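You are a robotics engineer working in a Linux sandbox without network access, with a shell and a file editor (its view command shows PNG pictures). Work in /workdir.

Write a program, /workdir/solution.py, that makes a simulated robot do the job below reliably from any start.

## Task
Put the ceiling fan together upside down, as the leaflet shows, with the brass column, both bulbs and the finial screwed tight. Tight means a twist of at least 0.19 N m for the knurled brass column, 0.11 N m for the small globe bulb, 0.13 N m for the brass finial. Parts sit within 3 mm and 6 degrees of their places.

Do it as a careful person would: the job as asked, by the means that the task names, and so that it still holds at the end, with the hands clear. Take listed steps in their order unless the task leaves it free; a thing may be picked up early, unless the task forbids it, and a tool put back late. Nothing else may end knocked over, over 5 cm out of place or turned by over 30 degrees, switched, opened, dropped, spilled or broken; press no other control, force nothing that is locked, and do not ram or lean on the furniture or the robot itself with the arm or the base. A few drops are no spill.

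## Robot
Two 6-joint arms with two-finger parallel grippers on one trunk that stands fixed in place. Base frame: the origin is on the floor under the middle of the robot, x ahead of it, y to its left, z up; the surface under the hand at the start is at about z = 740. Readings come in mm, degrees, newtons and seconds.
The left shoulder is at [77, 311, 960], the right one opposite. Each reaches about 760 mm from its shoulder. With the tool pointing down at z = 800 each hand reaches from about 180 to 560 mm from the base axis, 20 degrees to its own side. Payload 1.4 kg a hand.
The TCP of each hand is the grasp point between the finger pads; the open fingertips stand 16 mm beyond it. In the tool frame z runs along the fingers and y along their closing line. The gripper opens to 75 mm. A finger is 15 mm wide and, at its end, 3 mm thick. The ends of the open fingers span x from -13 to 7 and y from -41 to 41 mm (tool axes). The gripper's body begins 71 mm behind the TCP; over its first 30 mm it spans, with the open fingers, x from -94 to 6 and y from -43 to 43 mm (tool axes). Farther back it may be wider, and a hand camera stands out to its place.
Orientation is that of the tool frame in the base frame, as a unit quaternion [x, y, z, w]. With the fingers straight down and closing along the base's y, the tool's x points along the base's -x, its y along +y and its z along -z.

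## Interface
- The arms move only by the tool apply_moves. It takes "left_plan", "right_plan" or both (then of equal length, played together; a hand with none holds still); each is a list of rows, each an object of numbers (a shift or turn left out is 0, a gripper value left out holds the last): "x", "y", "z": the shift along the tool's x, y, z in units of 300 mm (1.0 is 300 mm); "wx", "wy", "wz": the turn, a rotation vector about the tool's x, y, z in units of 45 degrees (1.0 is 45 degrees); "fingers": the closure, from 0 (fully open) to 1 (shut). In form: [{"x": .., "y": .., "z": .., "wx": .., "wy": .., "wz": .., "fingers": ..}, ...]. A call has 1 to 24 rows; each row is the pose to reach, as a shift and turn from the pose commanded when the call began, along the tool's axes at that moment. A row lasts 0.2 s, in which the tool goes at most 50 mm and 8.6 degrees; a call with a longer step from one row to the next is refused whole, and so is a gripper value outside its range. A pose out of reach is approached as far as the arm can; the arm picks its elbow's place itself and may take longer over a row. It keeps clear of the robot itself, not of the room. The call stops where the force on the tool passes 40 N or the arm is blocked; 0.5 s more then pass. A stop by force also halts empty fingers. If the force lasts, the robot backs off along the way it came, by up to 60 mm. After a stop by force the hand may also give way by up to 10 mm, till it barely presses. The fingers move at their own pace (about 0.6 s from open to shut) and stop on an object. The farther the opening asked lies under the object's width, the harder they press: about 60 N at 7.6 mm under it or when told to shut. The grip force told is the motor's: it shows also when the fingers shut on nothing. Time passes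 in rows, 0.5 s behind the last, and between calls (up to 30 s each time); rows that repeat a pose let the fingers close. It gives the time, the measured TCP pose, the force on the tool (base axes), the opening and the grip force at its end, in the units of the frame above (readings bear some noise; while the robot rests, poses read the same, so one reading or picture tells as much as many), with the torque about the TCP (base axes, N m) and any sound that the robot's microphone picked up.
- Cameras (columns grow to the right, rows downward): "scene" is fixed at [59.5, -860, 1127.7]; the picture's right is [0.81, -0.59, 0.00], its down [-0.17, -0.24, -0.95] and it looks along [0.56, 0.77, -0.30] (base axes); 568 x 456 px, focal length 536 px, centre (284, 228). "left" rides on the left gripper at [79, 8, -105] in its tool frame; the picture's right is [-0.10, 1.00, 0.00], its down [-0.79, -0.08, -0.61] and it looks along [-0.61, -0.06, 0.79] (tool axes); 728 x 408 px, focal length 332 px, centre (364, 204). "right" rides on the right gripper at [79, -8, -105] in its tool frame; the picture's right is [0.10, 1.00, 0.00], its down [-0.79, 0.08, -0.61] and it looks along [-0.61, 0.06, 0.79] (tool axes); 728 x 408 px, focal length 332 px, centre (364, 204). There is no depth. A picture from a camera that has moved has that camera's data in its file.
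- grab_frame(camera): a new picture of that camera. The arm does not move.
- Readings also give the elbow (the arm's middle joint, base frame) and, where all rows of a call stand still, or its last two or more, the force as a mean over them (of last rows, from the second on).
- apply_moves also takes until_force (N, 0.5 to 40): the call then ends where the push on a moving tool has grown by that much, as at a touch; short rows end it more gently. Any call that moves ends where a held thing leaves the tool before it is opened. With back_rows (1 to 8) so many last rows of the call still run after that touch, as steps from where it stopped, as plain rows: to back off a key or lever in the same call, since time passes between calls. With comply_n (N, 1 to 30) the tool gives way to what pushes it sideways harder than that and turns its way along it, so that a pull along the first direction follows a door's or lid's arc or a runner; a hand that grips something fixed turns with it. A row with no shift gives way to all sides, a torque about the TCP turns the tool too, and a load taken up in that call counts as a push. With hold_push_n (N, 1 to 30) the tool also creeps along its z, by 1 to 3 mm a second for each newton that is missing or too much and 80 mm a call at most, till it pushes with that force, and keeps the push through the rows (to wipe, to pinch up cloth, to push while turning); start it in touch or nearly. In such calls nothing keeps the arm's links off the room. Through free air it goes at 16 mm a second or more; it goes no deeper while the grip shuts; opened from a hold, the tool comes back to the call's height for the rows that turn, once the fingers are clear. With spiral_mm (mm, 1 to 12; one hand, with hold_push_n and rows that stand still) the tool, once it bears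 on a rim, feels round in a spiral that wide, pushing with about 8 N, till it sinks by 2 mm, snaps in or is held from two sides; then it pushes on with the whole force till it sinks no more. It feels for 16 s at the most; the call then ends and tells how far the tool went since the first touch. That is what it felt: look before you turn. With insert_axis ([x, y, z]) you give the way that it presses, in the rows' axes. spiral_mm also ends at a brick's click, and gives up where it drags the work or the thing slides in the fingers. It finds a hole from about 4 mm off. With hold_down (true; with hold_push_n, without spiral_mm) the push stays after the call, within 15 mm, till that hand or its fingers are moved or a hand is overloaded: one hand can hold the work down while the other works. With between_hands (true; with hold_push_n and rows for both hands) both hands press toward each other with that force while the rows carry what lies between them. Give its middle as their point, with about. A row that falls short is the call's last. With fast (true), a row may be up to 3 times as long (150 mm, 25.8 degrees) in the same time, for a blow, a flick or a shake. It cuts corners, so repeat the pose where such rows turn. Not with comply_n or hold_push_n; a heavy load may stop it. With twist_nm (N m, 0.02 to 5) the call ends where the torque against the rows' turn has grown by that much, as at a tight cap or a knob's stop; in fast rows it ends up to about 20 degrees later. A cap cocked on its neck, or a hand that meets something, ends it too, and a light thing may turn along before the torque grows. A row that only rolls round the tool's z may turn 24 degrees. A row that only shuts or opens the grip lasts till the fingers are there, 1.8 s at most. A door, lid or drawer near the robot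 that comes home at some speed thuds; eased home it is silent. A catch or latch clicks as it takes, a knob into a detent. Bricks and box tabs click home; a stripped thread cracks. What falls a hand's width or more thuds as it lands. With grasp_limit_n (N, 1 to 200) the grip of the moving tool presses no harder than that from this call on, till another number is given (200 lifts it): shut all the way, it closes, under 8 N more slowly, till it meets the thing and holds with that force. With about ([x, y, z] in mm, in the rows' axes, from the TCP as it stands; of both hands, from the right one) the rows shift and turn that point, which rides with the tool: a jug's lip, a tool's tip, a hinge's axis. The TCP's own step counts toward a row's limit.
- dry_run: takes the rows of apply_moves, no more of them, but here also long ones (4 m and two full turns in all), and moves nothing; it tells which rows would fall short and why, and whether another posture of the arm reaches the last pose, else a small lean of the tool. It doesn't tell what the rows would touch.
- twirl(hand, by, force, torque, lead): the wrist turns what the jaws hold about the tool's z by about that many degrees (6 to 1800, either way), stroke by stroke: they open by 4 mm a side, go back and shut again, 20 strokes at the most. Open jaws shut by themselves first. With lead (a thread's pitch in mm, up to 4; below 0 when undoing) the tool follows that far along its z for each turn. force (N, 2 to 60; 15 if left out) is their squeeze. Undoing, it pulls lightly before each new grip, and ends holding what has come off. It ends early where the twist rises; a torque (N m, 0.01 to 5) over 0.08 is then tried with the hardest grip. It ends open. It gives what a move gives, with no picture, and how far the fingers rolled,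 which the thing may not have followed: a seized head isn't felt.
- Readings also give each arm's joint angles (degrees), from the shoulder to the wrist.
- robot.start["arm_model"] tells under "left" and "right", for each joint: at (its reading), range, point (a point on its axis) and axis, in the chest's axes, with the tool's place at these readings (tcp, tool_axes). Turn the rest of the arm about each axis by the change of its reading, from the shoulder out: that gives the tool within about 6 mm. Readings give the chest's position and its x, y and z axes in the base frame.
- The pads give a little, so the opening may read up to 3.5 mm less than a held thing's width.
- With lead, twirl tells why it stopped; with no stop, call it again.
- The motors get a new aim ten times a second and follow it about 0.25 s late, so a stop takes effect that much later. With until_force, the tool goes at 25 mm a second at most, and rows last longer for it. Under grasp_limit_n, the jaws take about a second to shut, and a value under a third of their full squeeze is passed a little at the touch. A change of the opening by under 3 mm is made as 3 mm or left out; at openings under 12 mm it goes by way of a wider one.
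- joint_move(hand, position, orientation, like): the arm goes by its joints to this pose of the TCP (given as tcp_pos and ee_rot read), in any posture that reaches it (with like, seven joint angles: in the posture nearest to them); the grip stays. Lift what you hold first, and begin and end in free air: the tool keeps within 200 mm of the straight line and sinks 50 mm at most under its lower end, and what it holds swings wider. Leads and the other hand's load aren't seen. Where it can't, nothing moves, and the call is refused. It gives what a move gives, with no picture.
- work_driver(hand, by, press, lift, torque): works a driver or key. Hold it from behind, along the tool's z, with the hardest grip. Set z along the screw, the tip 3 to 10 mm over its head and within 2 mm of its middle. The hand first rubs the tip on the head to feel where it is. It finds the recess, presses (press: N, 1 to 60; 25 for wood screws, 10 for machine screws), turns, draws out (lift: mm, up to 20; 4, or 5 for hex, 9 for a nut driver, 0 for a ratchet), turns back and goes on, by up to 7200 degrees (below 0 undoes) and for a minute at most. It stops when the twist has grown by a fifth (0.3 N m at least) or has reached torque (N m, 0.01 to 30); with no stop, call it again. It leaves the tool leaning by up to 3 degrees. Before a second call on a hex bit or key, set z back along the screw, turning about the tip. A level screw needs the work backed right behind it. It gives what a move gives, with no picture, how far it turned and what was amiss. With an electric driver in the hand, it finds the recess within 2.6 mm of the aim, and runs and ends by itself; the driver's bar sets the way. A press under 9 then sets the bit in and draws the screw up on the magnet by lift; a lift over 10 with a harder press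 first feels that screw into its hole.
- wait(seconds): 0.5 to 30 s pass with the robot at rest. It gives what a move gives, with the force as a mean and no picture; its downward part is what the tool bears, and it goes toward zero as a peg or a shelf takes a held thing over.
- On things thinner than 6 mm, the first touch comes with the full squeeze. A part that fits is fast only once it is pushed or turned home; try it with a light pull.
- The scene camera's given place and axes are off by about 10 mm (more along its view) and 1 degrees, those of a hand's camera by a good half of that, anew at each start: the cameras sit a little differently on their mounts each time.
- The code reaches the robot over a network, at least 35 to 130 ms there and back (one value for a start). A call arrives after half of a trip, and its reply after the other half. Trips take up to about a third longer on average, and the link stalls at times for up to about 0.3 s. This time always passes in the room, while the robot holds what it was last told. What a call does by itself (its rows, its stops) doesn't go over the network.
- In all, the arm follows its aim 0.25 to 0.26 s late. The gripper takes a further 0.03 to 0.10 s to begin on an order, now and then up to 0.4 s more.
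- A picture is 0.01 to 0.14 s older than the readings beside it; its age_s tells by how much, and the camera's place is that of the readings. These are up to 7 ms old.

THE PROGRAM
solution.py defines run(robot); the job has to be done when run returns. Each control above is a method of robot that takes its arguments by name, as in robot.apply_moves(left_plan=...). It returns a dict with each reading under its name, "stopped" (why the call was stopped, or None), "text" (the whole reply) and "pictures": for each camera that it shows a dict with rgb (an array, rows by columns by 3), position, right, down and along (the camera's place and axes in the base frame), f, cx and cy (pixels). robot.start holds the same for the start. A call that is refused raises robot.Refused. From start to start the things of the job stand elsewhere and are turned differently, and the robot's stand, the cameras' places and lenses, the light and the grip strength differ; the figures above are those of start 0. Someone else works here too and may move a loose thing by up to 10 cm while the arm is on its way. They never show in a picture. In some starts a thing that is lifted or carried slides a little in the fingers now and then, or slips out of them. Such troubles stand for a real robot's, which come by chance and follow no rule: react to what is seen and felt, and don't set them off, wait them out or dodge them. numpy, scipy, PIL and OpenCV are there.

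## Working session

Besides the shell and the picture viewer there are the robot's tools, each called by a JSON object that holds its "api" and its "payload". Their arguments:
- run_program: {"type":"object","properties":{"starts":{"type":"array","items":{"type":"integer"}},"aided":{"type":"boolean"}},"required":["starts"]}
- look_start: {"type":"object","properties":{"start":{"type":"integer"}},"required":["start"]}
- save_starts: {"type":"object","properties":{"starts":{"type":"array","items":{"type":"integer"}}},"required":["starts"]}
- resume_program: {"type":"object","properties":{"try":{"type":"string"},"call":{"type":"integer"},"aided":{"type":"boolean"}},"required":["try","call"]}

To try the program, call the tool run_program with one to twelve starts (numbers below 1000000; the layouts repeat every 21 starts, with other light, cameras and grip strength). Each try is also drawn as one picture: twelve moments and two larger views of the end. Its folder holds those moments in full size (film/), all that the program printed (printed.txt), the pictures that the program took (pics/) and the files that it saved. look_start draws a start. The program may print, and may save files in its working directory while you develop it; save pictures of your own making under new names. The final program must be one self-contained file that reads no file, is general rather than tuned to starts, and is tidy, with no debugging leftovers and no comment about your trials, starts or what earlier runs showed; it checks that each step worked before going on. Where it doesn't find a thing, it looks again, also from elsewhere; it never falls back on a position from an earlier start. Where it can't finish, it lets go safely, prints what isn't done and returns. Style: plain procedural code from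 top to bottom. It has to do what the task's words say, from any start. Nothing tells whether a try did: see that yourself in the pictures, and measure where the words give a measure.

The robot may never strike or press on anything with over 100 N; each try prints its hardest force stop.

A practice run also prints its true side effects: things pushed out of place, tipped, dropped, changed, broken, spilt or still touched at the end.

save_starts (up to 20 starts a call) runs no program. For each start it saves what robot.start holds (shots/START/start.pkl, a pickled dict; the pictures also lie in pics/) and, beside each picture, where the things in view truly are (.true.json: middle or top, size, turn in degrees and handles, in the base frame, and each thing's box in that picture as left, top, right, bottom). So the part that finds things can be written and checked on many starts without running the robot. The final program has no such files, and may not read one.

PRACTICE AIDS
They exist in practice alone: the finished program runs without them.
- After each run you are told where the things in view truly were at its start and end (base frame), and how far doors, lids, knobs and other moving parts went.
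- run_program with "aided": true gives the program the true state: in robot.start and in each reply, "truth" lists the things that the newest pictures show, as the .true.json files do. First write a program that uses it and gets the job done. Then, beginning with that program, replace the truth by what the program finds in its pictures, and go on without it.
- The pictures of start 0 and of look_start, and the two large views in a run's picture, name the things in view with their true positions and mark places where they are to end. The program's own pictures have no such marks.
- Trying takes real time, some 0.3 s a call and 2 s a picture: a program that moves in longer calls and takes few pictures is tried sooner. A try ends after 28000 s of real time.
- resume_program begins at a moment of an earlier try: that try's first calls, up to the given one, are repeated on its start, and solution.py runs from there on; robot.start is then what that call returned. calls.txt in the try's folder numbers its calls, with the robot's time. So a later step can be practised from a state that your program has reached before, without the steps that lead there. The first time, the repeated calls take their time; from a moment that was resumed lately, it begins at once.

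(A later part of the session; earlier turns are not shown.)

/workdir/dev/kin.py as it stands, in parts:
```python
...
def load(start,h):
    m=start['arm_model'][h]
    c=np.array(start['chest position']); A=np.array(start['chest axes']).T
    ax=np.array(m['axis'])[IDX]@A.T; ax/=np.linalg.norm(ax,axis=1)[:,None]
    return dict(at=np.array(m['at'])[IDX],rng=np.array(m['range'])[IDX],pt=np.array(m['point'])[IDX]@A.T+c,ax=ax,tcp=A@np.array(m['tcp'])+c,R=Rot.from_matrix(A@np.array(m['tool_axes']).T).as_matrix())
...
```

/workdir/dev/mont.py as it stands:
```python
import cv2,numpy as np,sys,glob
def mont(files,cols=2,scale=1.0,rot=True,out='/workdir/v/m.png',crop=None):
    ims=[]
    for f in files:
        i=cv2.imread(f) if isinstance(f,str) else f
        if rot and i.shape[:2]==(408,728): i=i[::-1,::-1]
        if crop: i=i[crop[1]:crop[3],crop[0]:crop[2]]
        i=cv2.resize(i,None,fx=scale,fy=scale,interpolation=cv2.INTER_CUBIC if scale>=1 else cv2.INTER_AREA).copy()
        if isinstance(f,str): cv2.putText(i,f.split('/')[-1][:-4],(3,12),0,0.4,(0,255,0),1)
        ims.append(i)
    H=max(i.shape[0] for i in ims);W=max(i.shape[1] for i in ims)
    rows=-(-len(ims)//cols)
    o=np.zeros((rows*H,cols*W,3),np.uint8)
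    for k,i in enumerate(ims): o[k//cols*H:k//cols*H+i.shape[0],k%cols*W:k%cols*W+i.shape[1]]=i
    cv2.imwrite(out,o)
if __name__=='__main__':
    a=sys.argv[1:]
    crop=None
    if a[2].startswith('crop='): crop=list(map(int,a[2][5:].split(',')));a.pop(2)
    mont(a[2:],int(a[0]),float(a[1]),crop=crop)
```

View /workdir/v/m.png

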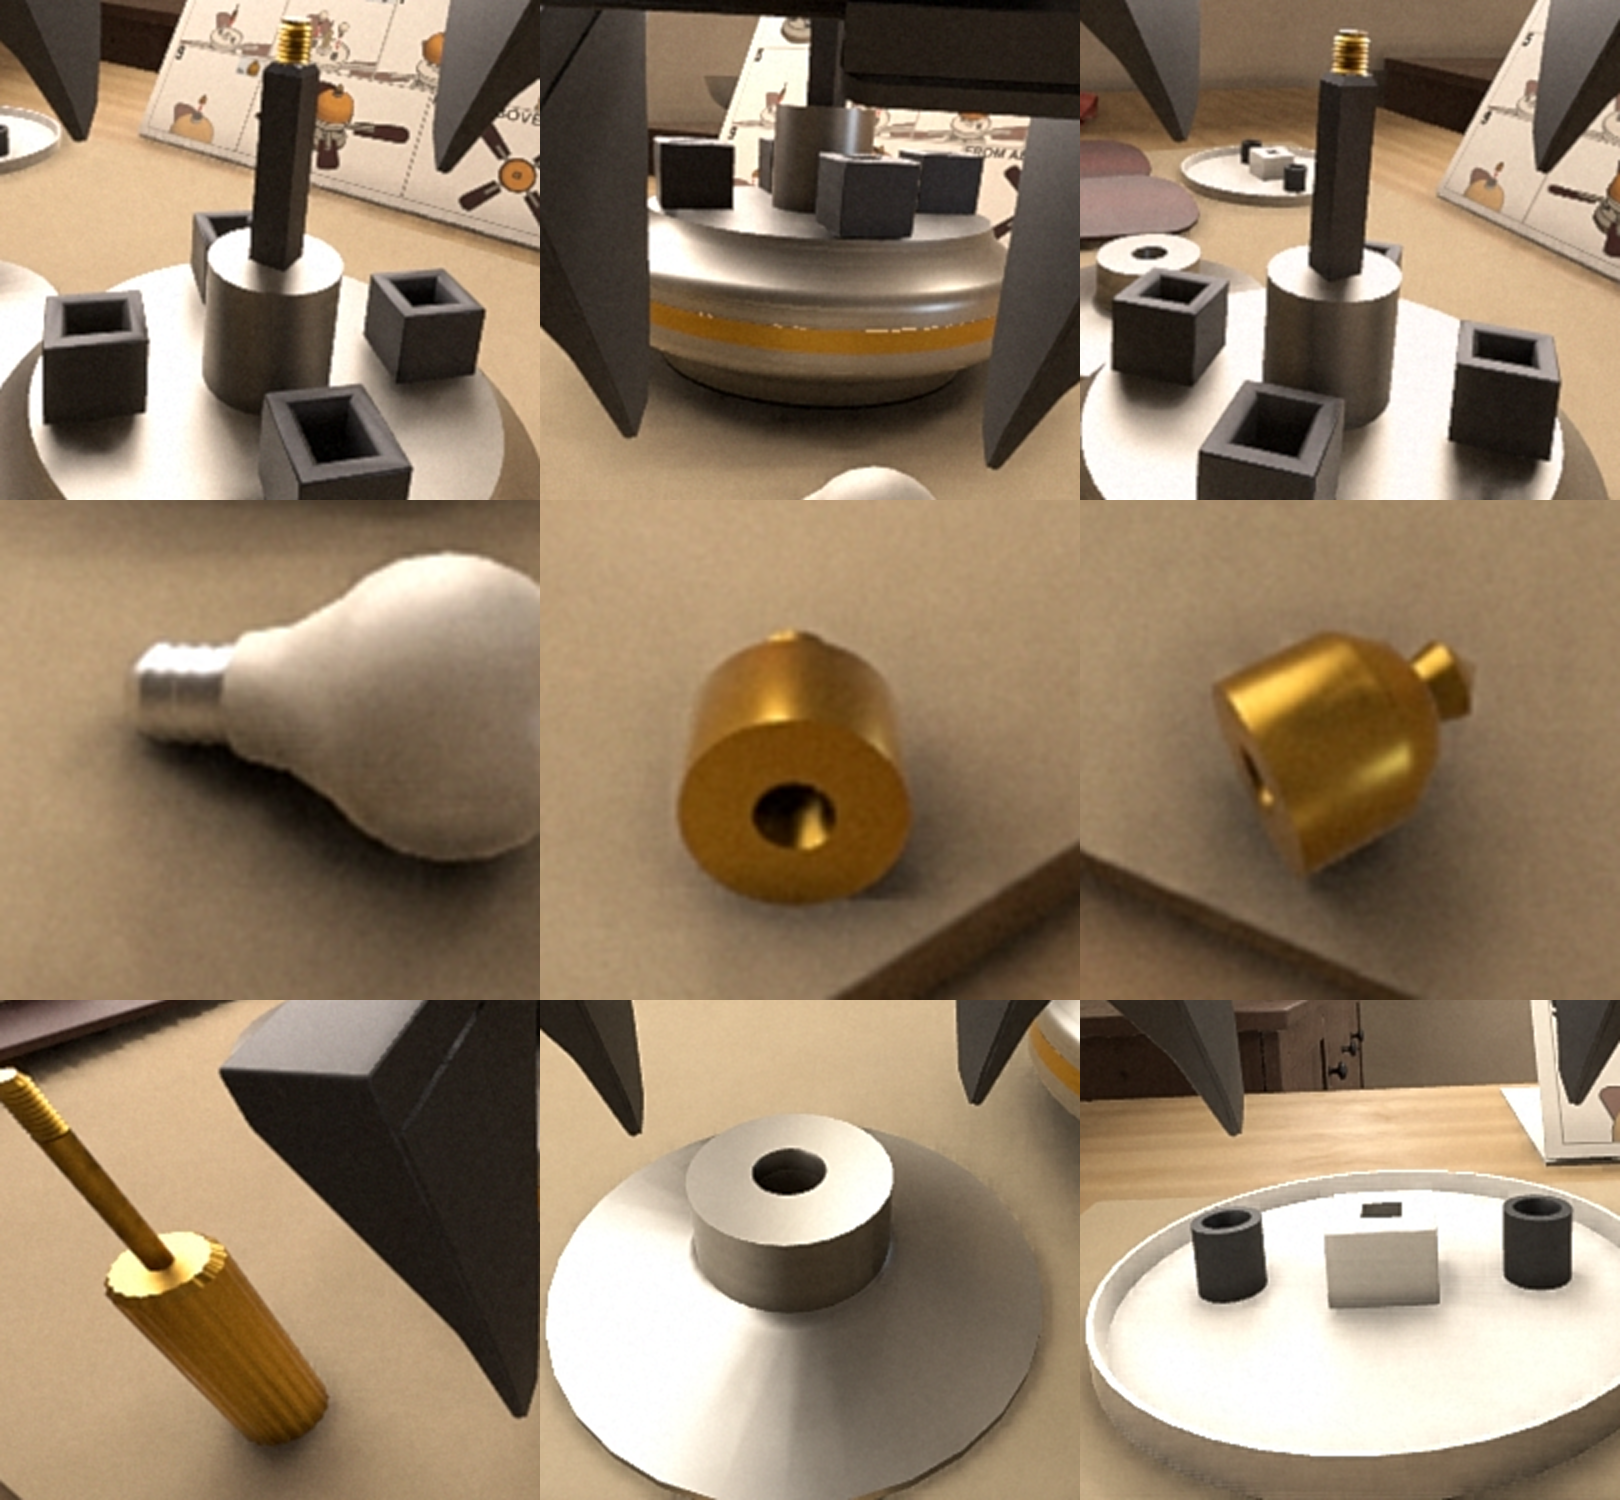

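```bash
cd /workdir; mkdir -p src; cat > src/a_geom.py <<'EOF'
import cv2
import numpy as np
from scipy.spatial import ConvexHull
from scipy.spatial.transform import Rotation

X, Y, Z = np.eye(3)


# ---------------------------------------------------------------- geometry
# Poses are 4 x 4 matrices; lengths are in mm and angles in degrees.

def unit(v):
    v = np.asarray(v, float)
    return v / np.maximum(np.linalg.norm(v, axis=-1, keepdims=True), 1e-9)


def shift(x, y=None, z=None):
    pose = np.eye(4)
    pose[:3, 3] = x if y is None else (x, y, z)
    return pose


def turn(vector, about=None):
    """The rotation by a rotation vector, about the origin or a given point."""
    pose = np.eye(4)
    pose[:3, :3] = cv2.Rodrigues(np.radians(np.asarray(vector, float)))[0]
    if about is not None:
        pose[:3, 3] = about - pose[:3, :3] @ about
    return pose


def turn_of(pose):
    return np.degrees(Rotation.from_matrix(pose[:3, :3]).as_rotvec())


def nudge(six):
    """A shift and a turn as one pose."""
    pose = turn(six[3:6])
    pose[:3, 3] = six[:3]
    return pose


def six_of(pose):
    return np.r_[pose[:3, 3], turn_of(pose)]


def inv(pose):
    out = np.eye(4)
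    out[:3, :3] = pose[:3, :3].T
    out[:3, 3] = -pose[:3, :3].T @ pose[:3, 3]
    return out


def apply(pose, points):
    return np.asarray(points, float) @ pose[:3, :3].T + pose[:3, 3]


def heading(v):
    return np.degrees(np.arctan2(v[1], v[0]))


def toward(angle):
    return np.array([np.cos(np.radians(angle)), np.sin(np.radians(angle)), 0.0])


def wrap(angle, period=360.0):
    return (angle + period / 2) % period - period / 2


def angle_between(a, b):
    return np.degrees(np.arccos(np.clip(unit(a) @ unit(b), -1, 1)))


def tool_pose(point, yaw, pitch):
    """Fingers down at pitch 0, and level toward yaw at pitch 90."""
    return shift(point) @ turn(Z * yaw) @ turn(Y * (180 - pitch))
EOF
cat > src/b_shapes.py <<'EOF'


# ---------------------------------------------------------------- shapes
# A shape lists what a camera can see of a part: points on its sharp edges
# (place, tangent, both faces' normals, spacing, tone), points on the outline
# of its round bodies, and convex solids that hide what lies behind them.
# The tone is -1 for a body darker than its surroundings, else 0.

def edge_points(a, b, normal_1, normal_2, step, tone):
    length = np.linalg.norm(b - a)
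    count = max(1, int(length / step + 0.37))
    along = ((np.arange(count) + 0.5) / count)[:, None]
    rest = np.r_[unit(b - a), normal_1, normal_2, length / count, tone]
    return np.hstack([a + along * (b - a), np.tile(rest, (count, 1))])


def hull_planes(points):
    planes = ConvexHull(points).equations
    return planes[np.sort(np.unique(planes.round(4) + 0.0, axis=0, return_index=True)[1])]


def prism(bottom, top, step=3.0, tone=0, solid=True, sides=True):
    """A body between two polygons, both listed anticlockwise from above."""
    bottom, top = np.asarray(bottom, float), np.asarray(top, float)
    up = unit(np.cross(top - top.mean(0), np.roll(top, -1, 0) - top).sum(0))
    walls = unit(np.cross(np.roll(bottom, -1, 0) - bottom, top - bottom))
    edges = []
    for i, wall in enumerate(walls):
        k = (i + 1) % len(walls)
        edges.append(edge_points(top[i], top[k], wall, up, step, tone))
        edges.append(edge_points(bottom[i], bottom[k], wall, -up, step, tone))
        if sides:
            edges.append(edge_points(bottom[i], top[i], wall, walls[i - 1], step, tone))
    return dict(edges=np.vstack(edges), rounds=[], solids=[np.vstack([bottom, top])] if solid else [])


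def rectangle(x0, x1, half_y, z):
    return np.array([[x0, -half_y, z], [x1, -half_y, z], [x1, half_y, z], [x0, half_y, z]], float)


def block(x0, x1, half_y, z0, z1, **options):
    return prism(rectangle(x0, x1, half_y, z0), rectangle(x0, x1, half_y, z1), **options)


def outline(corners, facing=Z, step=2.5):
    """A closed line on a face, such as the mouth of a hole."""
    pairs = zip(corners, np.roll(corners, -1, 0))
    return dict(edges=np.vstack([edge_points(a, b, facing, facing, step, 0) for a, b in pairs]), rounds=[], solids=[])


def circle(radius, z, normal_1=(0, 1), normal_2=None, step=2.5, tone=0):
    """A round edge; its faces' normals are given as (outward, upward)."""
    count = 4 * max(3, int(1.57 * radius / step + 0.37))
    out = np.array([toward(a) for a in np.arange(count) * 360 / count])
    normals = [out * n[0] + Z * n[1] for n in (normal_1, normal_1 if normal_2 is None else normal_2)]
    rest = np.tile([2 * np.pi * radius / count, tone], (count, 1))
    return dict(edges=np.hstack([out * radius + Z * z, np.cross(Z, out), *normals, rest]), rounds=[], solids=[])


def lathe(profile, sharp=(), step=2.5, tone=0, solid=True):
    """A convex round body from (radius, z) pairs, upward; sharp lists the pairs that are edges."""
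    profile = np.asarray(profile, float)
    runs = np.diff(profile, axis=0)
    normals = np.vstack([[0, -1], unit(runs[:, ::-1] * [1, -1]), [0, 1]])
    rows = []
    for start, run, normal in zip(profile, runs, normals[1:]):
        length = np.linalg.norm(run)
        count = max(1, int(length / step + 0.37))
        rows += [np.r_[start + run * (k + 0.5) / count, normal, length / count, tone] for k in range(count)]
    ring = np.array([toward(a) for a in range(0, 360, 24)])
    corners = np.vstack([ring * max(r, 0.1) + Z * z for r, z in profile])
    body = dict(edges=np.zeros((0, 14)), rounds=[(np.eye(4), np.array(rows))], solids=[corners] if solid else [])
    return join(body, *[circle(*profile[i], normals[i], normals[i + 1], step, tone) for i in sharp])


def cylinder(radius, z0, z1, **options):
    return lathe([(radius, z0), (radius, z1)], sharp=(0, 1), **options)


def moved(shape, pose):
    edges = shape["edges"].copy()
    edges[:, :12] = (edges[:, :12].reshape(-1, 3) @ pose[:3, :3].T).reshape(-1, 12)
    edges[:, :3] += pose[:3, 3]
    return dict(edges=edges, rounds=[(pose @ at, rows) for at, rows in shape["rounds"]],
                solids=[apply(pose, corners) for corners in shape["solids"]])


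def join(*shapes):
    return dict(edges=np.vstack([s["edges"] for s in shapes]), rounds=sum((s["rounds"] for s in shapes), []),
                solids=sum((s["solids"] for s in shapes), []))


def contour(shape, eye):
    """Points, tangents, outward normals, spacings and tones of the shape's lines, and which ones face the eye."""
    edges = shape["edges"]
    sight = unit(eye - edges[:, :3])
    facing_1, facing_2 = (sight * edges[:, 6:9]).sum(1), (sight * edges[:, 9:12]).sum(1)
    rim = np.minimum(facing_1, facing_2) < 0
    rows = [np.c_[edges[:, :6], edges[:, 6:9] + edges[:, 9:12], edges[:, 12], edges[:, 13] * rim]]
    shown = [np.maximum(facing_1, facing_2) > 0.06]
    for at, profile in shape["rounds"]:
        local = apply(inv(at), eye)
        radius, z, outward, upward = profile[:, :4].T
        cosine = (radius - upward * (local[2] - z) / np.maximum(outward, 1e-3)) / max(np.hypot(*local[:2]), 1e-3)
        for side in (-1, 1):
            angle = np.arctan2(local[1], local[0]) + side * np.arccos(np.clip(cosine, -1, 1))
            out = np.c_[np.cos(angle), np.sin(angle), 0 * angle]
            points = apply(at, out * radius[:, None] + Z * z[:, None])
            normals = (out * outward[:, None] + Z * upward[:, None]) @ at[:3, :3].T
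            rows.append(np.c_[points, unit(np.cross(normals, eye - points)), normals, profile[:, 4:]])
            shown.append(np.abs(cosine) < 1)
    return np.vstack(rows), np.concatenate(shown)


def hidden(points, eye, shape, margin=-0.4):
    """Which points lie behind the shape's solids, grown by a margin; all in the shape's frame."""
    if "planes" not in shape:
        shape["planes"] = [(hull_planes(c), c.mean(0), np.linalg.norm(c - c.mean(0), axis=1).max())
                           for c in shape["solids"]]
    behind = np.zeros(len(points), bool)
    rays = eye - points
    ways = unit(rays)
    for planes, middle, radius in shape["planes"]:
        offset = middle - eye
        near = np.flatnonzero((offset @ offset - (ways @ offset) ** 2 < (radius + 3) ** 2) & ~behind)
        if len(near):
            depth = margin - points[near] @ planes[:, :3].T - planes[:, 3]
            rate = rays[near] @ planes[:, :3].T
            reach = depth / np.where(np.abs(rate) < 1e-9, 1e-9, rate)
            enter = np.where(rate < 0, reach, 0).max(1)
            leave = np.where(rate >= 0, reach, 1).min(1)
            behind[near] = np.maximum(enter, 0) < np.minimum(leave, 1)
    return behind
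EOF
cat > src/d_edges.py <<'EOF'


# ---------------------------------------------------------------- fitting shapes to pictures
# A view is a picture with a list of (shape, pose in the camera's frame, used);
# shapes that are not used only hide others.

def prepare(picture):
    """Adds what the edge search needs to a camera's picture."""
    smooth = cv2.GaussianBlur(picture["rgb"].astype(np.float32), (0, 0), 0.7)
    light = smooth.mean(2)
    channels = np.dstack([light, smooth[..., 0] - smooth[..., 1], smooth[..., 1] - smooth[..., 2]])
    slopes = [cv2.Sobel(channels, cv2.CV_32F, *d, scale=0.125) for d in ((1, 0), (0, 1))]
    given = np.eye(4)
    given[:3] = np.c_[picture["right"], picture["down"], picture["along"], picture["position"]]
    given[:3, :3] = Rotation.from_matrix(given[:3, :3]).as_matrix()
    return dict(rgb=smooth, light=light, slopes=slopes, given=given, f=picture["f"],
                centre=np.array([picture["cx"], picture["cy"]]) - 0.5)


def project(picture, points):
    return points[..., :2] / np.maximum(points[..., 2:], 1.0) * picture["f"] + picture["centre"]


def inside(picture, pixels, border=3):
    height, width = picture["light"].shape
    return ((pixels > border) & (pixels < [width - 1 - border, height - 1 - border])).all(-1)


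def sample(image, pixels):
    pixels = pixels.astype(np.float32)
    return cv2.remap(image, pixels[..., 0], pixels[..., 1], cv2.INTER_LINEAR, borderMode=cv2.BORDER_REPLICATE)


def visible_lines(picture, items, index):
    """The points on the lines of one item that the picture can show."""
    shape, pose, _ = items[index]
    rows, shown = contour(shape, inv(pose)[:3, 3])
    points = apply(pose, rows[:, :3])
    pixels = project(picture, points)
    keep = np.flatnonzero(shown & (points[:, 2] > 25) & inside(picture, pixels))
    for k, (other, other_pose, _) in enumerate(items):
        back = inv(other_pose)
        margin = -0.4 if k == index else other.get("margin", -0.4)
        keep = keep[~hidden(apply(back, points[keep]), back[:3, 3], other, margin)]
    rows, points, pixels = rows[keep], points[keep], pixels[keep]
    along = project(picture, points + 0.1 * rows[:, 3:6] @ pose[:3, :3].T) - pixels
    outward = project(picture, points + 0.1 * rows[:, 6:9] @ pose[:3, :3].T) - pixels
    normals = unit(along[:, ::-1] * [1, -1])
    normals *= np.where((normals * outward).sum(1) < 0, -1, 1)[:, None]
    weights = np.minimum(1, 10 * np.linalg.norm(along, axis=1) * rows[:, 9] / 4)
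    return dict(index=keep, points=rows[:, :3], pixels=pixels, normals=normals, weights=weights, tones=rows[:, 10])


def edge_strength(picture, pixels, normals, tones):
    """The contrast across the lines at an array of pixels per line point, and how much it is like such an edge."""
    slope_x, slope_y = (sample(s, pixels) for s in picture["slopes"])
    across = slope_x * normals[:, None, :1] + slope_y * normals[:, None, 1:]
    contrast = np.sqrt((across ** 2).sum(2))
    aligned = contrast ** 2 / ((slope_x ** 2 + slope_y ** 2).sum(2) + 0.3)
    floor = 1.5 + 0.025 * sample(picture["light"], pixels)
    likeness = contrast ** 2 / (contrast ** 2 + floor ** 2) * aligned ** 4
    return contrast, np.where(across[..., 0] * tones[:, None] > 0, 0.15, 1.0) * likeness


def edge_candidates(picture, lines, reach):
    """Offsets along each normal at which the contrast peaks, with their likeness."""
    steps = np.arange(-reach - 1, reach + 1.1, 1.0)
    pixels = lines["pixels"][:, None] + steps[:, None] * lines["normals"][:, None]
    contrast, likeness = edge_strength(picture, pixels, lines["normals"], lines["tones"])
    before, here, after = contrast[:, :-2], contrast[:, 1:-1], contrast[:, 2:]
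    peak = (here > before) & (here >= after)
    offsets = steps[1:-1] + peak * 0.5 * (before - after) / np.minimum(before - 2 * here + after, -1e-6)
    return offsets, peak * likeness[:, 1:-1] * np.sqrt(here / (here.max(1, keepdims=True) + 1e-6))


def fit(views_at, spread, widths=(4, 2, 1.2, 0.8), start=None):
    """Finds the parameters, with a prior of this spread about zero, at which views_at(parameters) matches best.

    Returns them with their covariance and, per view and item, the length of line seen and the share of it matched.
    """
    spread = np.asarray(spread, float)
    x = np.zeros(len(spread)) if start is None else np.array(start, float)
    normal, matches = np.diag(spread ** -2.0), {}
    for width in widths:
        views = views_at(x)
        probes = [views_at(x + 0.01 * step) for step in np.eye(len(x))]
        groups, matches = [], {}
        for v, (picture, items) in enumerate(views):
            for i in [i for i, item in enumerate(items) if item[2]]:
                lines = visible_lines(picture, items, i)
                matches[v, i] = (0.0, 0.0)
                if len(lines["points"]):
                    rates = [(project(picture, apply(p[v][1][i][1], lines["points"])) - lines["pixels"]) for p in probes]
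                    rates = np.array([(r * lines["normals"]).sum(1) for r in rates]).T * 100
                    groups.append(((v, i), rates, lines["weights"] * items[i][2],
                                   *edge_candidates(picture, lines, int(2.5 * width + 1.5))))
        step = np.zeros(len(x))
        for _ in range(5):
            normal, pull = np.diag(spread ** -2.0), -x / spread ** 2
            for key, rates, weights, offsets, likeness in groups:
                share = likeness * np.exp(-0.5 * ((offsets - (rates @ step)[:, None]) / width) ** 2)
                total = share.sum(1)
                aim = (share * offsets).sum(1) / (total + 1e-9)
                trust = weights * total / (total + 0.2) / (1 + width ** 2)
                normal = normal + rates.T @ (rates * trust[:, None])
                pull = pull + rates.T @ (aim * trust)
                matches[key] = (weights.sum(), (weights * np.minimum(total, 1)).sum() / weights.sum())
            step = np.linalg.solve(normal, pull)
        x = x + step
    return x, np.linalg.inv(normal), matches


def best_slide(picture, items, reach):
    """The turn of the camera that best lays the used items' lines on the picture, by a search over pixel shifts."""
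    every = [visible_lines(picture, items, i) for i, item in enumerate(items) if item[2]]
    pixels, normals, tones, weights = (np.concatenate([l[k] for l in every])
                                       for k in ("pixels", "normals", "tones", "weights"))
    if len(pixels) < 10:
        return np.eye(4)
    some = slice(None, None, 1 + len(pixels) // 300)
    steps = np.arange(-reach, reach + 0.1, 1.5)
    slides = np.stack(np.meshgrid(steps, steps), -1).reshape(-1, 2)
    rays = np.c_[(pixels[some] - picture["centre"]) / picture["f"], np.ones(len(pixels[some]))]
    turns = np.c_[-slides[:, 1], slides[:, 0], 0 * slides[:, 0]] / picture["f"]
    slid = project(picture, 1000 * (rays[:, None] + np.cross(turns[None], rays[:, None])))
    score = weights[some] @ edge_strength(picture, slid, normals[some], tones[some])[1]
    score = cv2.GaussianBlur(score.reshape(len(steps), -1).astype(np.float32), (0, 0), 0.8)
    return turn(np.degrees(turns[score.argmax()]))
EOF
cat > dev/models0.py <<'EOF'
from lib import *
G=dict(plate_r=66,plate_z=62,band_r=86,band0=29,band1=38,base_r=58,collar_r=18,collar_z=98,sock_in=36,sock_out=62,sock_w=11,sock_z=84,mouth_l=10,mouth_w=8,hole_l=8,hole_w=6,
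 sp_w=5.5,sp_z=159,sp_top=161,stud_r=4,
 cov_r=68,cov_e=1.5,cov_r1=24,cov_z1=16,cov_hr=23,cov_hole=8.7,
 pan_r=84,pan_ri=81,pan_rz=10,pan_r0=83,pan_f=3,hub_w=16,hub_z=26,hub_hole=6,ls_x=45,ls_r=10,ls_z=26,ls_ri=7.5,
 col_r=11.7,col_z=60,rod_r=3,
 wash_hole=4.3,
 knob_r=16,knob_z=90,knob_hole=4,sh0=78,sh1=78,sh2=74,sh3=65,sh4=50,sh5=30,
 st_x=-200,st_l=13,st_w=11,st_z=24,b1x=-25,b1y=-145,b2x=-20,b2y=-215,b_w=13,b_z=14,b_r=6,
 bar0=-12,bar1=125,bar_w=9,bar_z=12,
 fin_z1=16,fin_z2=22,fin_r2=4,fin_hole=4.3,
 cap_r=5.5,cap_z=11,globe_z=38,neck_r=7.5,neck_z=18)
def build(G):
    g=type('g',(),G); S={}
    xm=(g.sock_in+g.sock_out)/2
    sock=join(block(g.sock_in,g.sock_out,g.sock_w,g.plate_z,g.sock_z,tone=-1),outline(rectangle(xm-g.hole_l,xm+g.hole_l,g.hole_w,g.sock_z-2)+0,Z) if 0 else outline(rectangle(xm-g.mouth_l,xm+g.mouth_l,g.mouth_w,g.sock_z)))
    body=lathe([(g.base_r,0),(g.band_r,g.band0),(g.band_r,g.band1),(g.plate_r,g.plate_z)],step=6);body['rounds']=[]
    S['motor']=join(body,circle(g.band_r,g.band0,(1,0),step=6),circle(g.band_r,g.band1,(1,0),step=6),circle(g.plate_r,g.plate_z,step=5),circle(g.base_r,0,(1,0),step=6),
      cylinder(g.collar_r,g.plate_z,g.collar_z),*[moved(sock,turn(Z*a)) for a in (45,135,225,315)],block(-g.sp_w,g.sp_w,g.sp_w,g.collar_z,g.sp_z,tone=-1),lathe([(g.stud_r,g.sp_top),(g.stud_r,172)],sharp=(1,)))
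    S['cover']=join(lathe([(g.cov_r,0),(g.cov_r,g.cov_e),(g.cov_r1,g.cov_z1)],step=4),circle(g.cov_r,g.cov_e,step=5),cylinder(g.cov_hr,g.cov_z1,34),circle(g.cov_hole,34))
    ls=join(cylinder(g.ls_r,g.pan_f,g.ls_z,tone=-1),circle(g.ls_ri,g.ls_z))
    S['pan']=join(circle(g.pan_r,g.pan_rz,(1,0),(0,1),step=5),circle(g.pan_r0,0,(1,0),step=5),block(-g.hub_w,g.hub_w,g.hub_w,g.pan_f,g.hub_z),outline(rectangle(-g.hub_hole,g.hub_hole,g.hub_hole,g.hub_z)),moved(ls,shift(g.ls_x,0,0)),moved(ls,shift(-g.ls_x,0,0)))
    S['column']=join(cylinder(g.col_r,0,g.col_z),lathe([(g.rod_r,g.col_z),(g.rod_r,101)],sharp=(1,)))
    S['washer']=join(cylinder(17,0,9,tone=-1),circle(g.wash_hole,9))
    S['shade']=join(lathe([(g.sh0,0),(g.sh1,25),(g.sh2,45),(g.sh3,63),(g.sh4,78),(g.sh5,87),(g.knob_r,g.knob_z)],sharp=(0,),step=5),cylinder(g.knob_r,g.knob_z,104),circle(g.knob_hole,104))
    st=block(-g.st_l,g.st_l,g.st_w,0,g.st_z); bl=join(block(-g.b_w,g.b_w,g.b_w,0,g.b_z),circle(g.b_r,g.b_z))
    S['board']=join(block(-245,245,520,-9,0,step=12),*[moved(st,shift(g.st_x,y,0)) for y in (-450,-325,325,450)],moved(bl,shift(g.b1x,g.b1y,0)),moved(bl,shift(g.b2x,g.b2y,0)))
    S['finial']=join(lathe([(12,0),(12,g.fin_z1),(g.fin_r2,g.fin_z2)],sharp=(0,)),circle(g.fin_hole,0,(0,-1)))
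    S['bulb']=join(lathe([(g.cap_r,1),(g.cap_r,g.cap_z)]),lathe([(g.neck_r,g.neck_z)]+[(16*np.cos(a),g.globe_z+16*np.sin(a)) for a in np.radians(np.arange(-30,91,10))]))
    return S
EOF
cat > dev/lib.py <<'EOF'
import glob,json,pickle,sys,os,time
for _f in sorted(glob.glob('/workdir/src/*.py')): exec(compile(open(_f).read(),_f,'exec'))
np.set_printoptions(precision=2,suppress=True,linewidth=200)
from mont import mont
def loadpic(path):
    j=json.load(open(path[:-4]+'.json')); j['rgb']=cv2.imread(path)[...,::-1]
    p=prepare(j); p['path']=path; p['raw']=j['rgb']; return p
def draw(pic,items,s=2,crop=None,rot=True):
    im=cv2.resize(np.ascontiguousarray(pic['raw'][...,::-1]),None,fx=s,fy=s,interpolation=cv2.INTER_CUBIC)
    for i,it in enumerate(items):
        l=visible_lines(pic,items,i)
        for p in l['pixels']:
            cv2.circle(im,tuple(int(v) for v in ((p+0.5)*s-0.5)*16),14 if s>1 else 4,(0,255,0) if it[2] else (255,128,0),-1,cv2.LINE_AA,4)
    if rot and pic['raw'].shape[0]==408: im=im[::-1,::-1]
    if crop: im=im[int(crop[1]*s):int(crop[3]*s),int(crop[0]*s):int(crop[2]*s)]
    return np.ascontiguousarray(im)
def readlog(d):
    f=open(d+'/log.pkl','rb');o=[]
    while True:
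        try:o.append(pickle.load(f))
        except Exception: return o
EOF
cat > dev/t1.py <<'EOF'
from lib import *
import models0
S=models0.build(models0.G)
d='/workdir/runs/007_start9/pics/'
W={'motor':shift(565,-50,749),'cover':shift(565,135,749),'pan':shift(740,340,749)@turn(Z*90),'column':shift(395,-5,749),'shade':shift(740,-440,749),'board':shift(585,-50,749),'washer':shift(343,-78,749)}
out=[]
for n in ('009_right','036_right','061_right','120_left'):
    pic=loadpic(d+n+'.png')
    C=inv(pic['given'])
    it=lambda C:[(S[k],C@W[k],1) for k in W]
    C=best_slide(pic,it(C),40)@C
    x,cov,m=fit(lambda x:[(pic,it(nudge(x)@C))],[10,10,10,3,3,3],(6,4,3,2))
    C=nudge(x)@C
    print(n,six_of(inv(pic['given'])@inv(C)))
    out.append(draw(pic,it(C),1.15))
mont(out,2,1,rot=False)
EOF
cd dev; time python3 t1.py
```

```text
009_right [ 4.88 -6.28  8.64 -0.9   0.04 -0.16]
036_right [ 5.65 -2.75 -2.35 -1.47 -0.23  0.08]
061_right [ 8.32  1.08 -1.29 -0.84 -1.8  -0.57]
120_left [ -4.46 -11.29  -2.64  -1.79  -0.14  -0.72]
real	0m2.405s
user	0m2.303s
sys	0m0.307s
```

View /workdir/v/m.png

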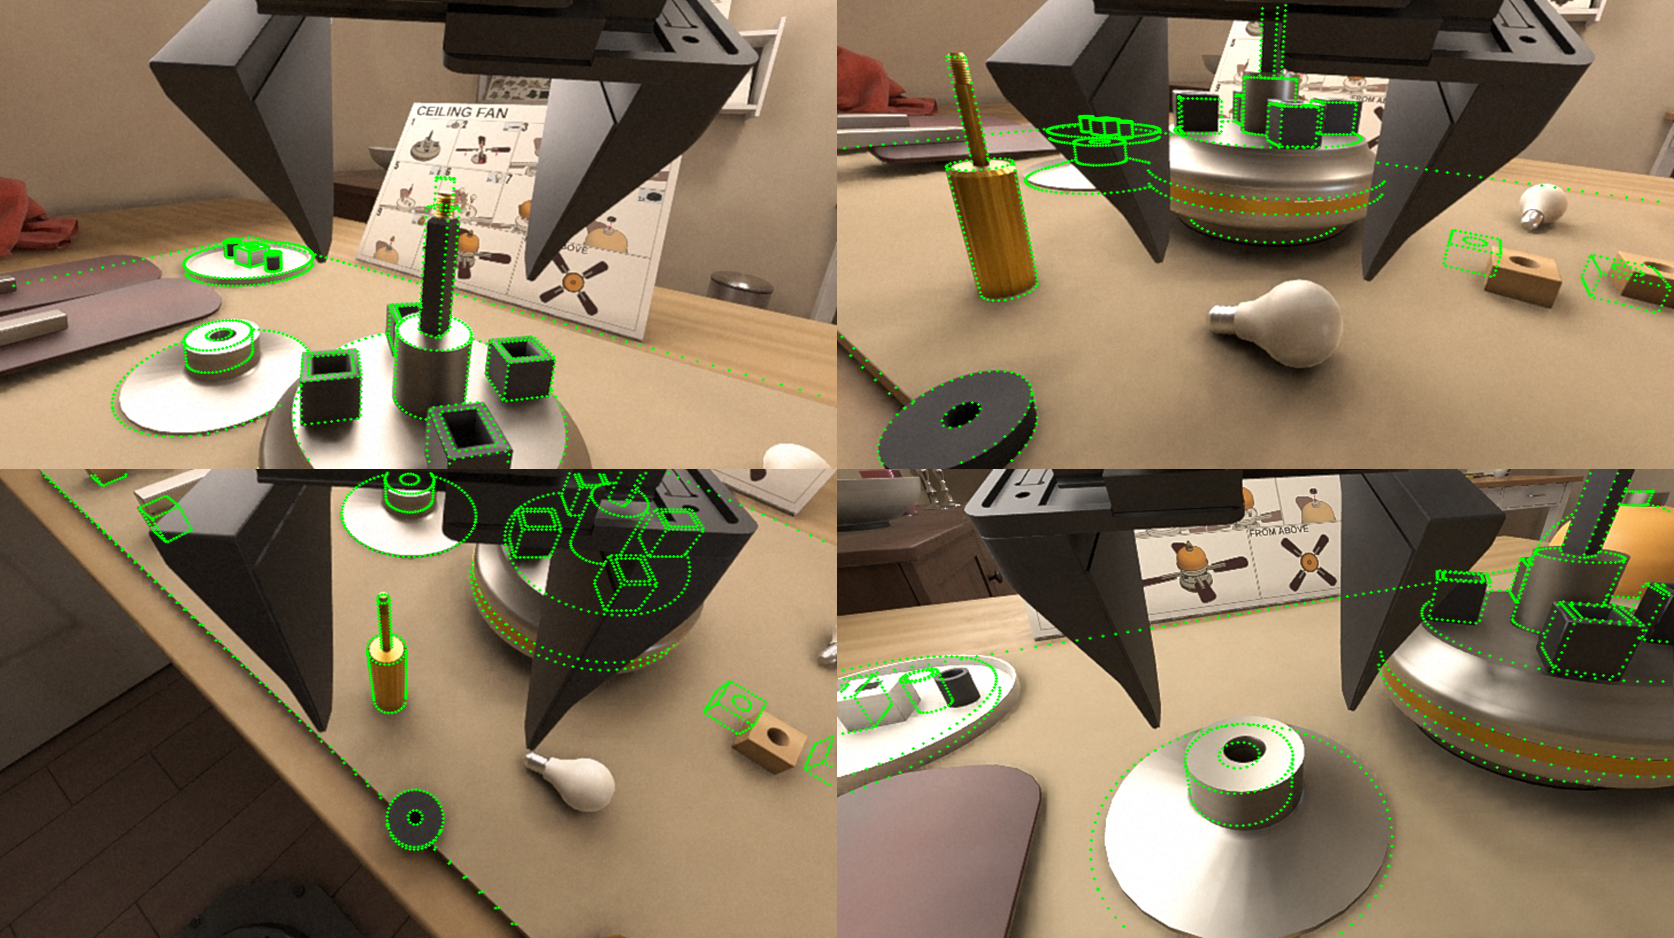

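```bash
cd /workdir; python3 - <<'EOF'
import sys; sys.path.insert(0,'dev')
import cv2,numpy as np
from mont import mont
d='runs/007_start9/pics/'
def c(n,x,y,w,h,s,d=d): 
    i=cv2.imread(d+n+'.png')[::-1,::-1][y:y+h,x:x+w]
    i=(255*(i/255.)**0.7).astype(np.uint8)
    return cv2.resize(i,None,fx=s,fy=s,interpolation=cv2.INTER_CUBIC)
mont([c('083_right',270,230,270,130,3),c('079_right',220,240,270,130,3),c('072_right',250,270,270,130,3),c('016_left',150,220,270,130,3,'runs/005_start0/pics/'),c('086_right',200,230,270,130,3),c('093_right',180,250,405,150,2)],2,1,rot=False)
EOF
```

```text
(no output)
```

View /workdir/v/m.png

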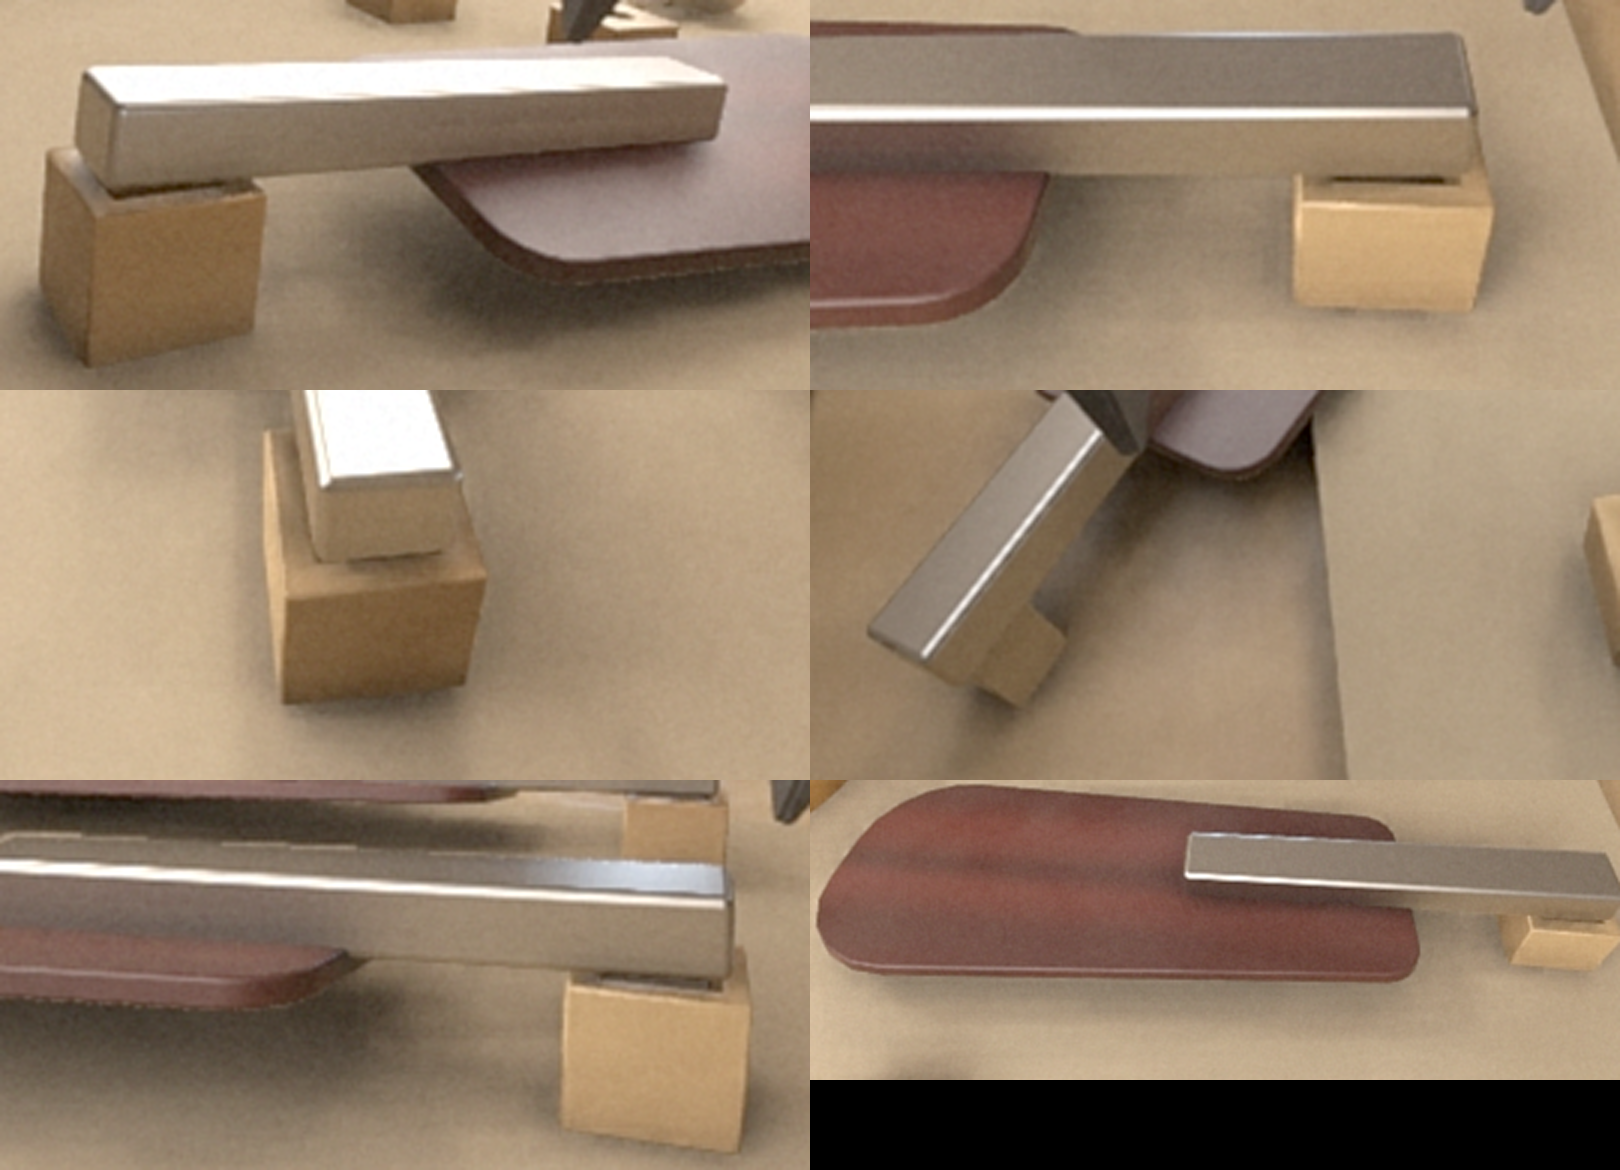

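```bash
cd /workdir/dev; python3 - <<'EOF'
s=open('models0.py').read()
s=s.replace("bar0=-12,bar1=125,bar_w=9,bar_z=12,","bar0=-10,bar1=120,bar_w=8,bar_z=14,bl0=66,bl1=257,blw0=35,blw1=45,blr0=12,blr1=30,blt=4.5,blp=0.0,blz=0.5,stud_z=169,col_top=101,cov_top=34,sh_top=104,wash_r=17,wash_z=9,fin_r=12,globe_r=16,hub_l=16,")
s=s.replace("(g.stud_r,172)","(g.stud_r,g.stud_z)").replace("(g.rod_r,101)","(g.rod_r,g.col_top)").replace("g.cov_z1,34),circle(g.cov_hole,34)","g.cov_z1,g.cov_top),circle(g.cov_hole,g.cov_top)").replace("g.knob_z,104),circle(g.knob_hole,104)","g.knob_z,g.sh_top),circle(g.knob_hole,g.sh_top)")
s=s.replace("cylinder(17,0,9,tone=-1),circle(g.wash_hole,9)","cylinder(g.wash_r,0,g.wash_z,tone=-1),circle(g.wash_hole,g.wash_z)").replace("(12,0),(12,g.fin_z1)","(g.fin_r,0),(g.fin_r,g.fin_z1)").replace("16*np.cos(a),g.globe_z+16*","g.globe_r*np.cos(a),g.globe_z+g.globe_r*").replace("block(-g.hub_w,g.hub_w,g.hub_w","block(-g.hub_l,g.hub_l,g.hub_w")
s=s.replace("cov_r=68","cov_r=64").replace("b1x=-25,b1y=-145,b2x=-20,b2y=-215","b1x=-40,b1y=-165,b2x=-30,b2y=-235").replace("ls_x=45","ls_x=50").replace("sp_z=159,sp_top=161","sp_z=155,sp_top=158")
s=s.replace("    return S","""    half=[(g.bl0+g.blr0-g.blr0*np.cos(a),-(g.blw0-g.blr0+g.blr0*np.sin(a))) for a in np.radians([0,30,60,90])]+[(g.bl1-g.blr1+g.blr1*np.sin(a),-(g.blw1-g.blr1+g.blr1*np.cos(a))) for a in np.radians([0,22,45,68,90])]
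    poly=np.array(half+[(x,-y) for x,y in half[::-1]]); poly=np.c_[poly,0*poly[:,0]]
    blade=moved(prism(poly-Z*g.blt,poly,step=5,sides=False),shift(0,0,g.blz)@turn(X*g.blp))
    S['paddle']=join(block(g.bar0,g.bar1,g.bar_w,0,g.bar_z),blade)
    return S""")
open('models0.py','w').write(s)
EOF
cat > ba.py <<'EOF'
from lib import *
import models0, scipy.linalg
def masks(pics):
    a=np.array([p['light'] for p in pics]); r=np.array([p['rgb'][...,0]/(p['rgb'][...,2]+3) for p in pics])
    m=(np.percentile(r,80,axis=0)<1.33)&(np.median(a,0)<150)
    m=cv2.morphologyEx(m.astype(np.uint8),cv2.MORPH_CLOSE,np.ones((9,9)))
    n,l,st,_=cv2.connectedComponentsWithStats(m); m=np.isin(l,[k for k in range(1,n) if st[k,4]>3000]).astype(np.uint8)
    return cv2.dilate(m,np.ones((11,11)))
def ba(pics,W,free,G,build,widths,gfree=None,camsig=(10,10,10,3,3,3)):
    """W: dict key->(shape name, pose); pics have 'C' (world->cam), 'keys'."""
    names=[k for k in G if gfree is None or k in gfree]; ng=len(names); fk=list(free)
    N=ng+6*len(fk)+6*len(pics)
    for width in widths:
        S=build(G); dS=[]
        for k in names:
            for e in (0.01,-0.01,0.001):
                H=dict(G);H[k]+=e; S2=build(H)
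                if all(len(contour(S2[n],Z*999)[0])==len(contour(S[n],Z*999)[0]) for n in S): break
            dS.append((e,{n:S2[n] for n in S if np.abs(contour(S2[n],Z*999+X*999)[0][:,:3]-contour(S[n],Z*999+X*999)[0][:,:3]).max()>1e-9}))
        groups=[]
        for v,p in enumerate(pics):
            items=[(S[W[k][0]],p['C']@W[k][1],1) for k in p['keys']]
            for i,k in enumerate(p['keys']):
                L=visible_lines(p,items,i)
                if len(L['points'])==0: continue
                if 'mask' in p:
                    ok=p['mask'][L['pixels'][:,1].astype(int),L['pixels'][:,0].astype(int)]==0
                    L={a:b[ok] for a,b in L.items()}
                if len(L['points'])<3: continue
                T=items[i][1]; cols=[];J=[]
                f=lambda T,P:((project(p,apply(T,P))-L['pixels'])*L['normals']).sum(1)
                for g,(e,d) in enumerate(dS):
                    if W[k][0] in d: cols.append(g);J.append(f(T,contour(d[W[k][0]],inv(T)[:3,3])[0][L['index'],:3])/e)
                for a in range(6):
                    dn=nudge(np.eye(6)[a]*0.01)
                    cols.append(ng+6*len(fk)+6*v+a);J.append(f(dn@T,L['points'])*100)
                    if k in free: cols.append(ng+6*fk.index(k)+a);J.append(f(T@dn,L['points'])*100)
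                groups.append((v,k,np.array(cols),np.array(J).T,L['weights'],*edge_candidates(p,L,int(2.5*width+1.5))))
        sig=np.r_[np.full(ng,3.0),np.concatenate([free[k] for k in fk]) if fk else [],np.tile(camsig,len(pics))]
        step=np.zeros(N)
        for it in range(5):
            A=np.diag(sig**-2.);b=np.zeros(N);sc={}
            for v,k,cols,J,w,off,lk in groups:
                sh=lk*np.exp(-0.5*((off-(J@step[cols])[:,None])/width)**2);tot=sh.sum(1);aim=(sh*off).sum(1)/(tot+1e-9)
                tr=w*tot/(tot+0.2)/(1+width**2)
                A[np.ix_(cols,cols)]+=J.T@(J*tr[:,None]);b[cols]+=J.T@(aim*tr)
                s=sc.setdefault(v,[0,0]);s[0]+=w.sum();s[1]+=(w*np.minimum(tot,1)).sum()
            step=np.linalg.solve(A,b)
        for g,k in enumerate(names):G[k]+=step[g]
        for j,k in enumerate(fk):W[k]=(W[k][0],W[k][1]@nudge(step[ng+6*j:][:6]))
        for v,p in enumerate(pics):
            p['C']=nudge(step[ng+6*len(fk)+6*v:][:6])@p['C'];p['score']=sc.get(v,[0,0])
        print('width',width,'match',sum(s[1] for s in sc.values())/sum(s[0] for s in sc.values()),flush=True)
    return dict(zip(names,np.sqrt(np.diag(np.linalg.inv(A)))[:ng]))
EOF
cat > t2.py <<'EOF'
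from ba import *
G=dict(models0.G); S=models0.build(G)
W={'motor':('motor',shift(565,-50,749)),'cover':('cover',shift(565,135,749)),'pan':('pan',shift(740,340,749)@turn(Z*90)),'column':('column',shift(395,-5,749)),'shade':('shade',shift(740,-440,749)),'board':('board',shift(585,-50,749))}
for y in (400,275,-375,-500): W[f'p{y}']=('paddle',shift(384,y,773.5)@turn(Y*3))
base=list(W); free={f'p{y}':[2,2,2,1,1,1] for y in (400,275,-375,-500)}
W['w9']=('washer',shift(343,-78,749));W['w7']=('washer',shift(347,53,749))
free['w9']=free['w7']=[1,1,.01,.01,.01,.01]
pics=[]
for s in (9,7):
  for h in ('left','right'):
    ps=[loadpic(f) for f in sorted(glob.glob(f'/workdir/runs/007_start{s}/pics/*_{h}.png'))]
    m=masks(ps)
    for p in ps:
        p['mask']=m;p['keys']=base+[f'w{s}'];C=inv(p['given']);p['run']=s;p['hand']=h
        q=dict(p);q['slopes']=[g*(1-m[...,None]).astype(np.float32) for g in p['slopes']]
        it=lambda C:[(S[W[k][0]],C@W[k][1],1) for k in p['keys']]
        C=best_slide(q,it(C),42)@C
        x,cov,mm=fit(lambda x:[(q,it(nudge(x)@C))],[10,10,10,3,3,3],(6,4,3))
        p['C']=nudge(x)@C;pics.append(p)
sd=ba(pics,W,free,G,models0.build,(6,5,4,3,3,2,2,1.5))
print(' '.join(f"{k}={v:.1f}({sd[k]:.1f})" for k,v in G.items()))
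for k in free: print(k,six_of(W[k][1]))
print([(p['path'][-21:-4],round(p['score'][1]/(p['score'][0]+1),2)) for p in pics if p['score'][1]/(p['score'][0]+1)<0.45])
pickle.dump((G,W,free,[{k:p[k] for k in ('path','C','keys','mask','run','hand','score')} for p in pics]),open('ba1.pkl','wb'))
S=models0.build(G)
mont([draw(p,[(S[W[k][0]],p['C']@W[k][1],1) for k in p['keys']],1.15) for p in pics if p['run']==9 and p['path'].split('/')[-1][:3] in ('009','036','090','132','107','083')],2,1,rot=False)
EOF
time python3 t2.py
```

```text
width 6 match 0.7592085272951252
width 5 match 0.7604310882869393
width 4 match 0.7405094502772358
width 3 match 0.7069238543429499
width 3 match 0.7114448586573131
width 2 match 0.6639552019260906
width 2 match 0.6669640725692852
width 1.5 match 0.6307608350446278
plate_r=70.1(0.1) plate_z=61.4(0.1) band_r=86.1(0.1) band0=28.5(0.1) band1=36.3(0.1) base_r=65.6(0.1) collar_r=19.9(0.0) collar_z=100.2(0.1) sock_in=38.3(0.0) sock_out=65.7(0.1) sock_w=12.6(0.0) sock_z=85.0(0.1) mouth_l=13.7(0.1) mouth_w=12.6(0.1) hole_l=8.0(3.0) hole_w=6.0(3.0) sp_w=5.9(0.0) sp_z=157.2(0.2) sp_top=158.0(3.0) stud_r=4.3(0.1) cov_r=68.0(0.1) cov_e=2.0(0.1) cov_r1=25.4(3.0) cov_z1=10.0(0.1) cov_hr=27.0(0.1) cov_hole=9.5(0.1) pan_r=83.0(0.1) pan_ri=81.0(3.0) pan_rz=10.1(0.1) pan_r0=72.4(0.2) pan_f=-1.3(3.0) hub_w=16.2(0.2) hub_z=25.3(0.1) hub_hole=6.1(0.2) ls_x=47.0(0.1) ls_r=10.1(0.1) ls_z=24.1(0.1) ls_ri=9.7(0.2) col_r=12.0(0.0) col_z=56.5(0.1) rod_r=2.7(0.1) wash_hole=4.1(0.1) knob_r=18.6(0.1) knob_z=89.8(0.2) knob_hole=2.8(0.6) sh0=77.9(0.1) sh1=77.8(0.2) sh2=77.2(0.2) sh3=70.5(0.2) sh4=56.8(0.4) sh5=31.2(0.8) st_x=-200.3(0.1) st_l=13.9(0.0) st_w=12.5(0.1) st_z=24.5(0.1) b1x=-40.2(0.1) b1y=-170.0(0.1) b2x=-29.8(0.2) b2y=-236.1(0.1) b_w=14.8(0.0) b_z=15.5(0.1) b_r=6.7(0.1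) bar0=-9.6(0.8) bar1=126.5(0.8) bar_w=8.5(0.0) bar_z=12.5(0.0) bl0=52.6(0.8) bl1=257.5(0.8) blw0=34.5(0.1) blw1=44.7(0.1) blr0=11.2(0.4) blr1=34.7(0.3) blt=0.2(0.0) blp=10.7(0.1) blz=-0.9(0.1) stud_z=171.3(0.2) col_top=100.7(0.2) cov_top=33.2(0.1) sh_top=103.9(0.1) wash_r=16.9(0.1) wash_z=8.8(0.1) fin_r=12.0(3.0) globe_r=16.0(3.0) hub_l=15.8(0.1) fin_z1=16.0(3.0) fin_z2=22.0(3.0) fin_r2=4.0(3.0) fin_hole=4.3(3.0) cap_r=5.5(3.0) cap_z=11.0(3.0) globe_z=38.0(3.0) neck_r=7.5(3.0) neck_z=18.0(3.0)
p400 [383.32 399.64 773.13  -0.14   2.71   0.25]
p275 [383.28 275.06 773.89   0.08   2.89   0.05]
p-375 [ 383.3  -375.1   774.69   -0.71    3.05    0.1 ]
p-500 [ 383.51 -500.33  774.55   -1.42    3.04    0.17]
w9 [342.74 -78.15 749.    -0.     0.    -0.  ]
w7 [346.49  52.86 749.    -0.    -0.     0.  ]
[('rt7/pics/109_left', np.float64(0.45)), ('t7/pics/057_right', np.float64(0.42))]
real	1m38.041s
user	1m42.060s
sys	0m3.393s
```

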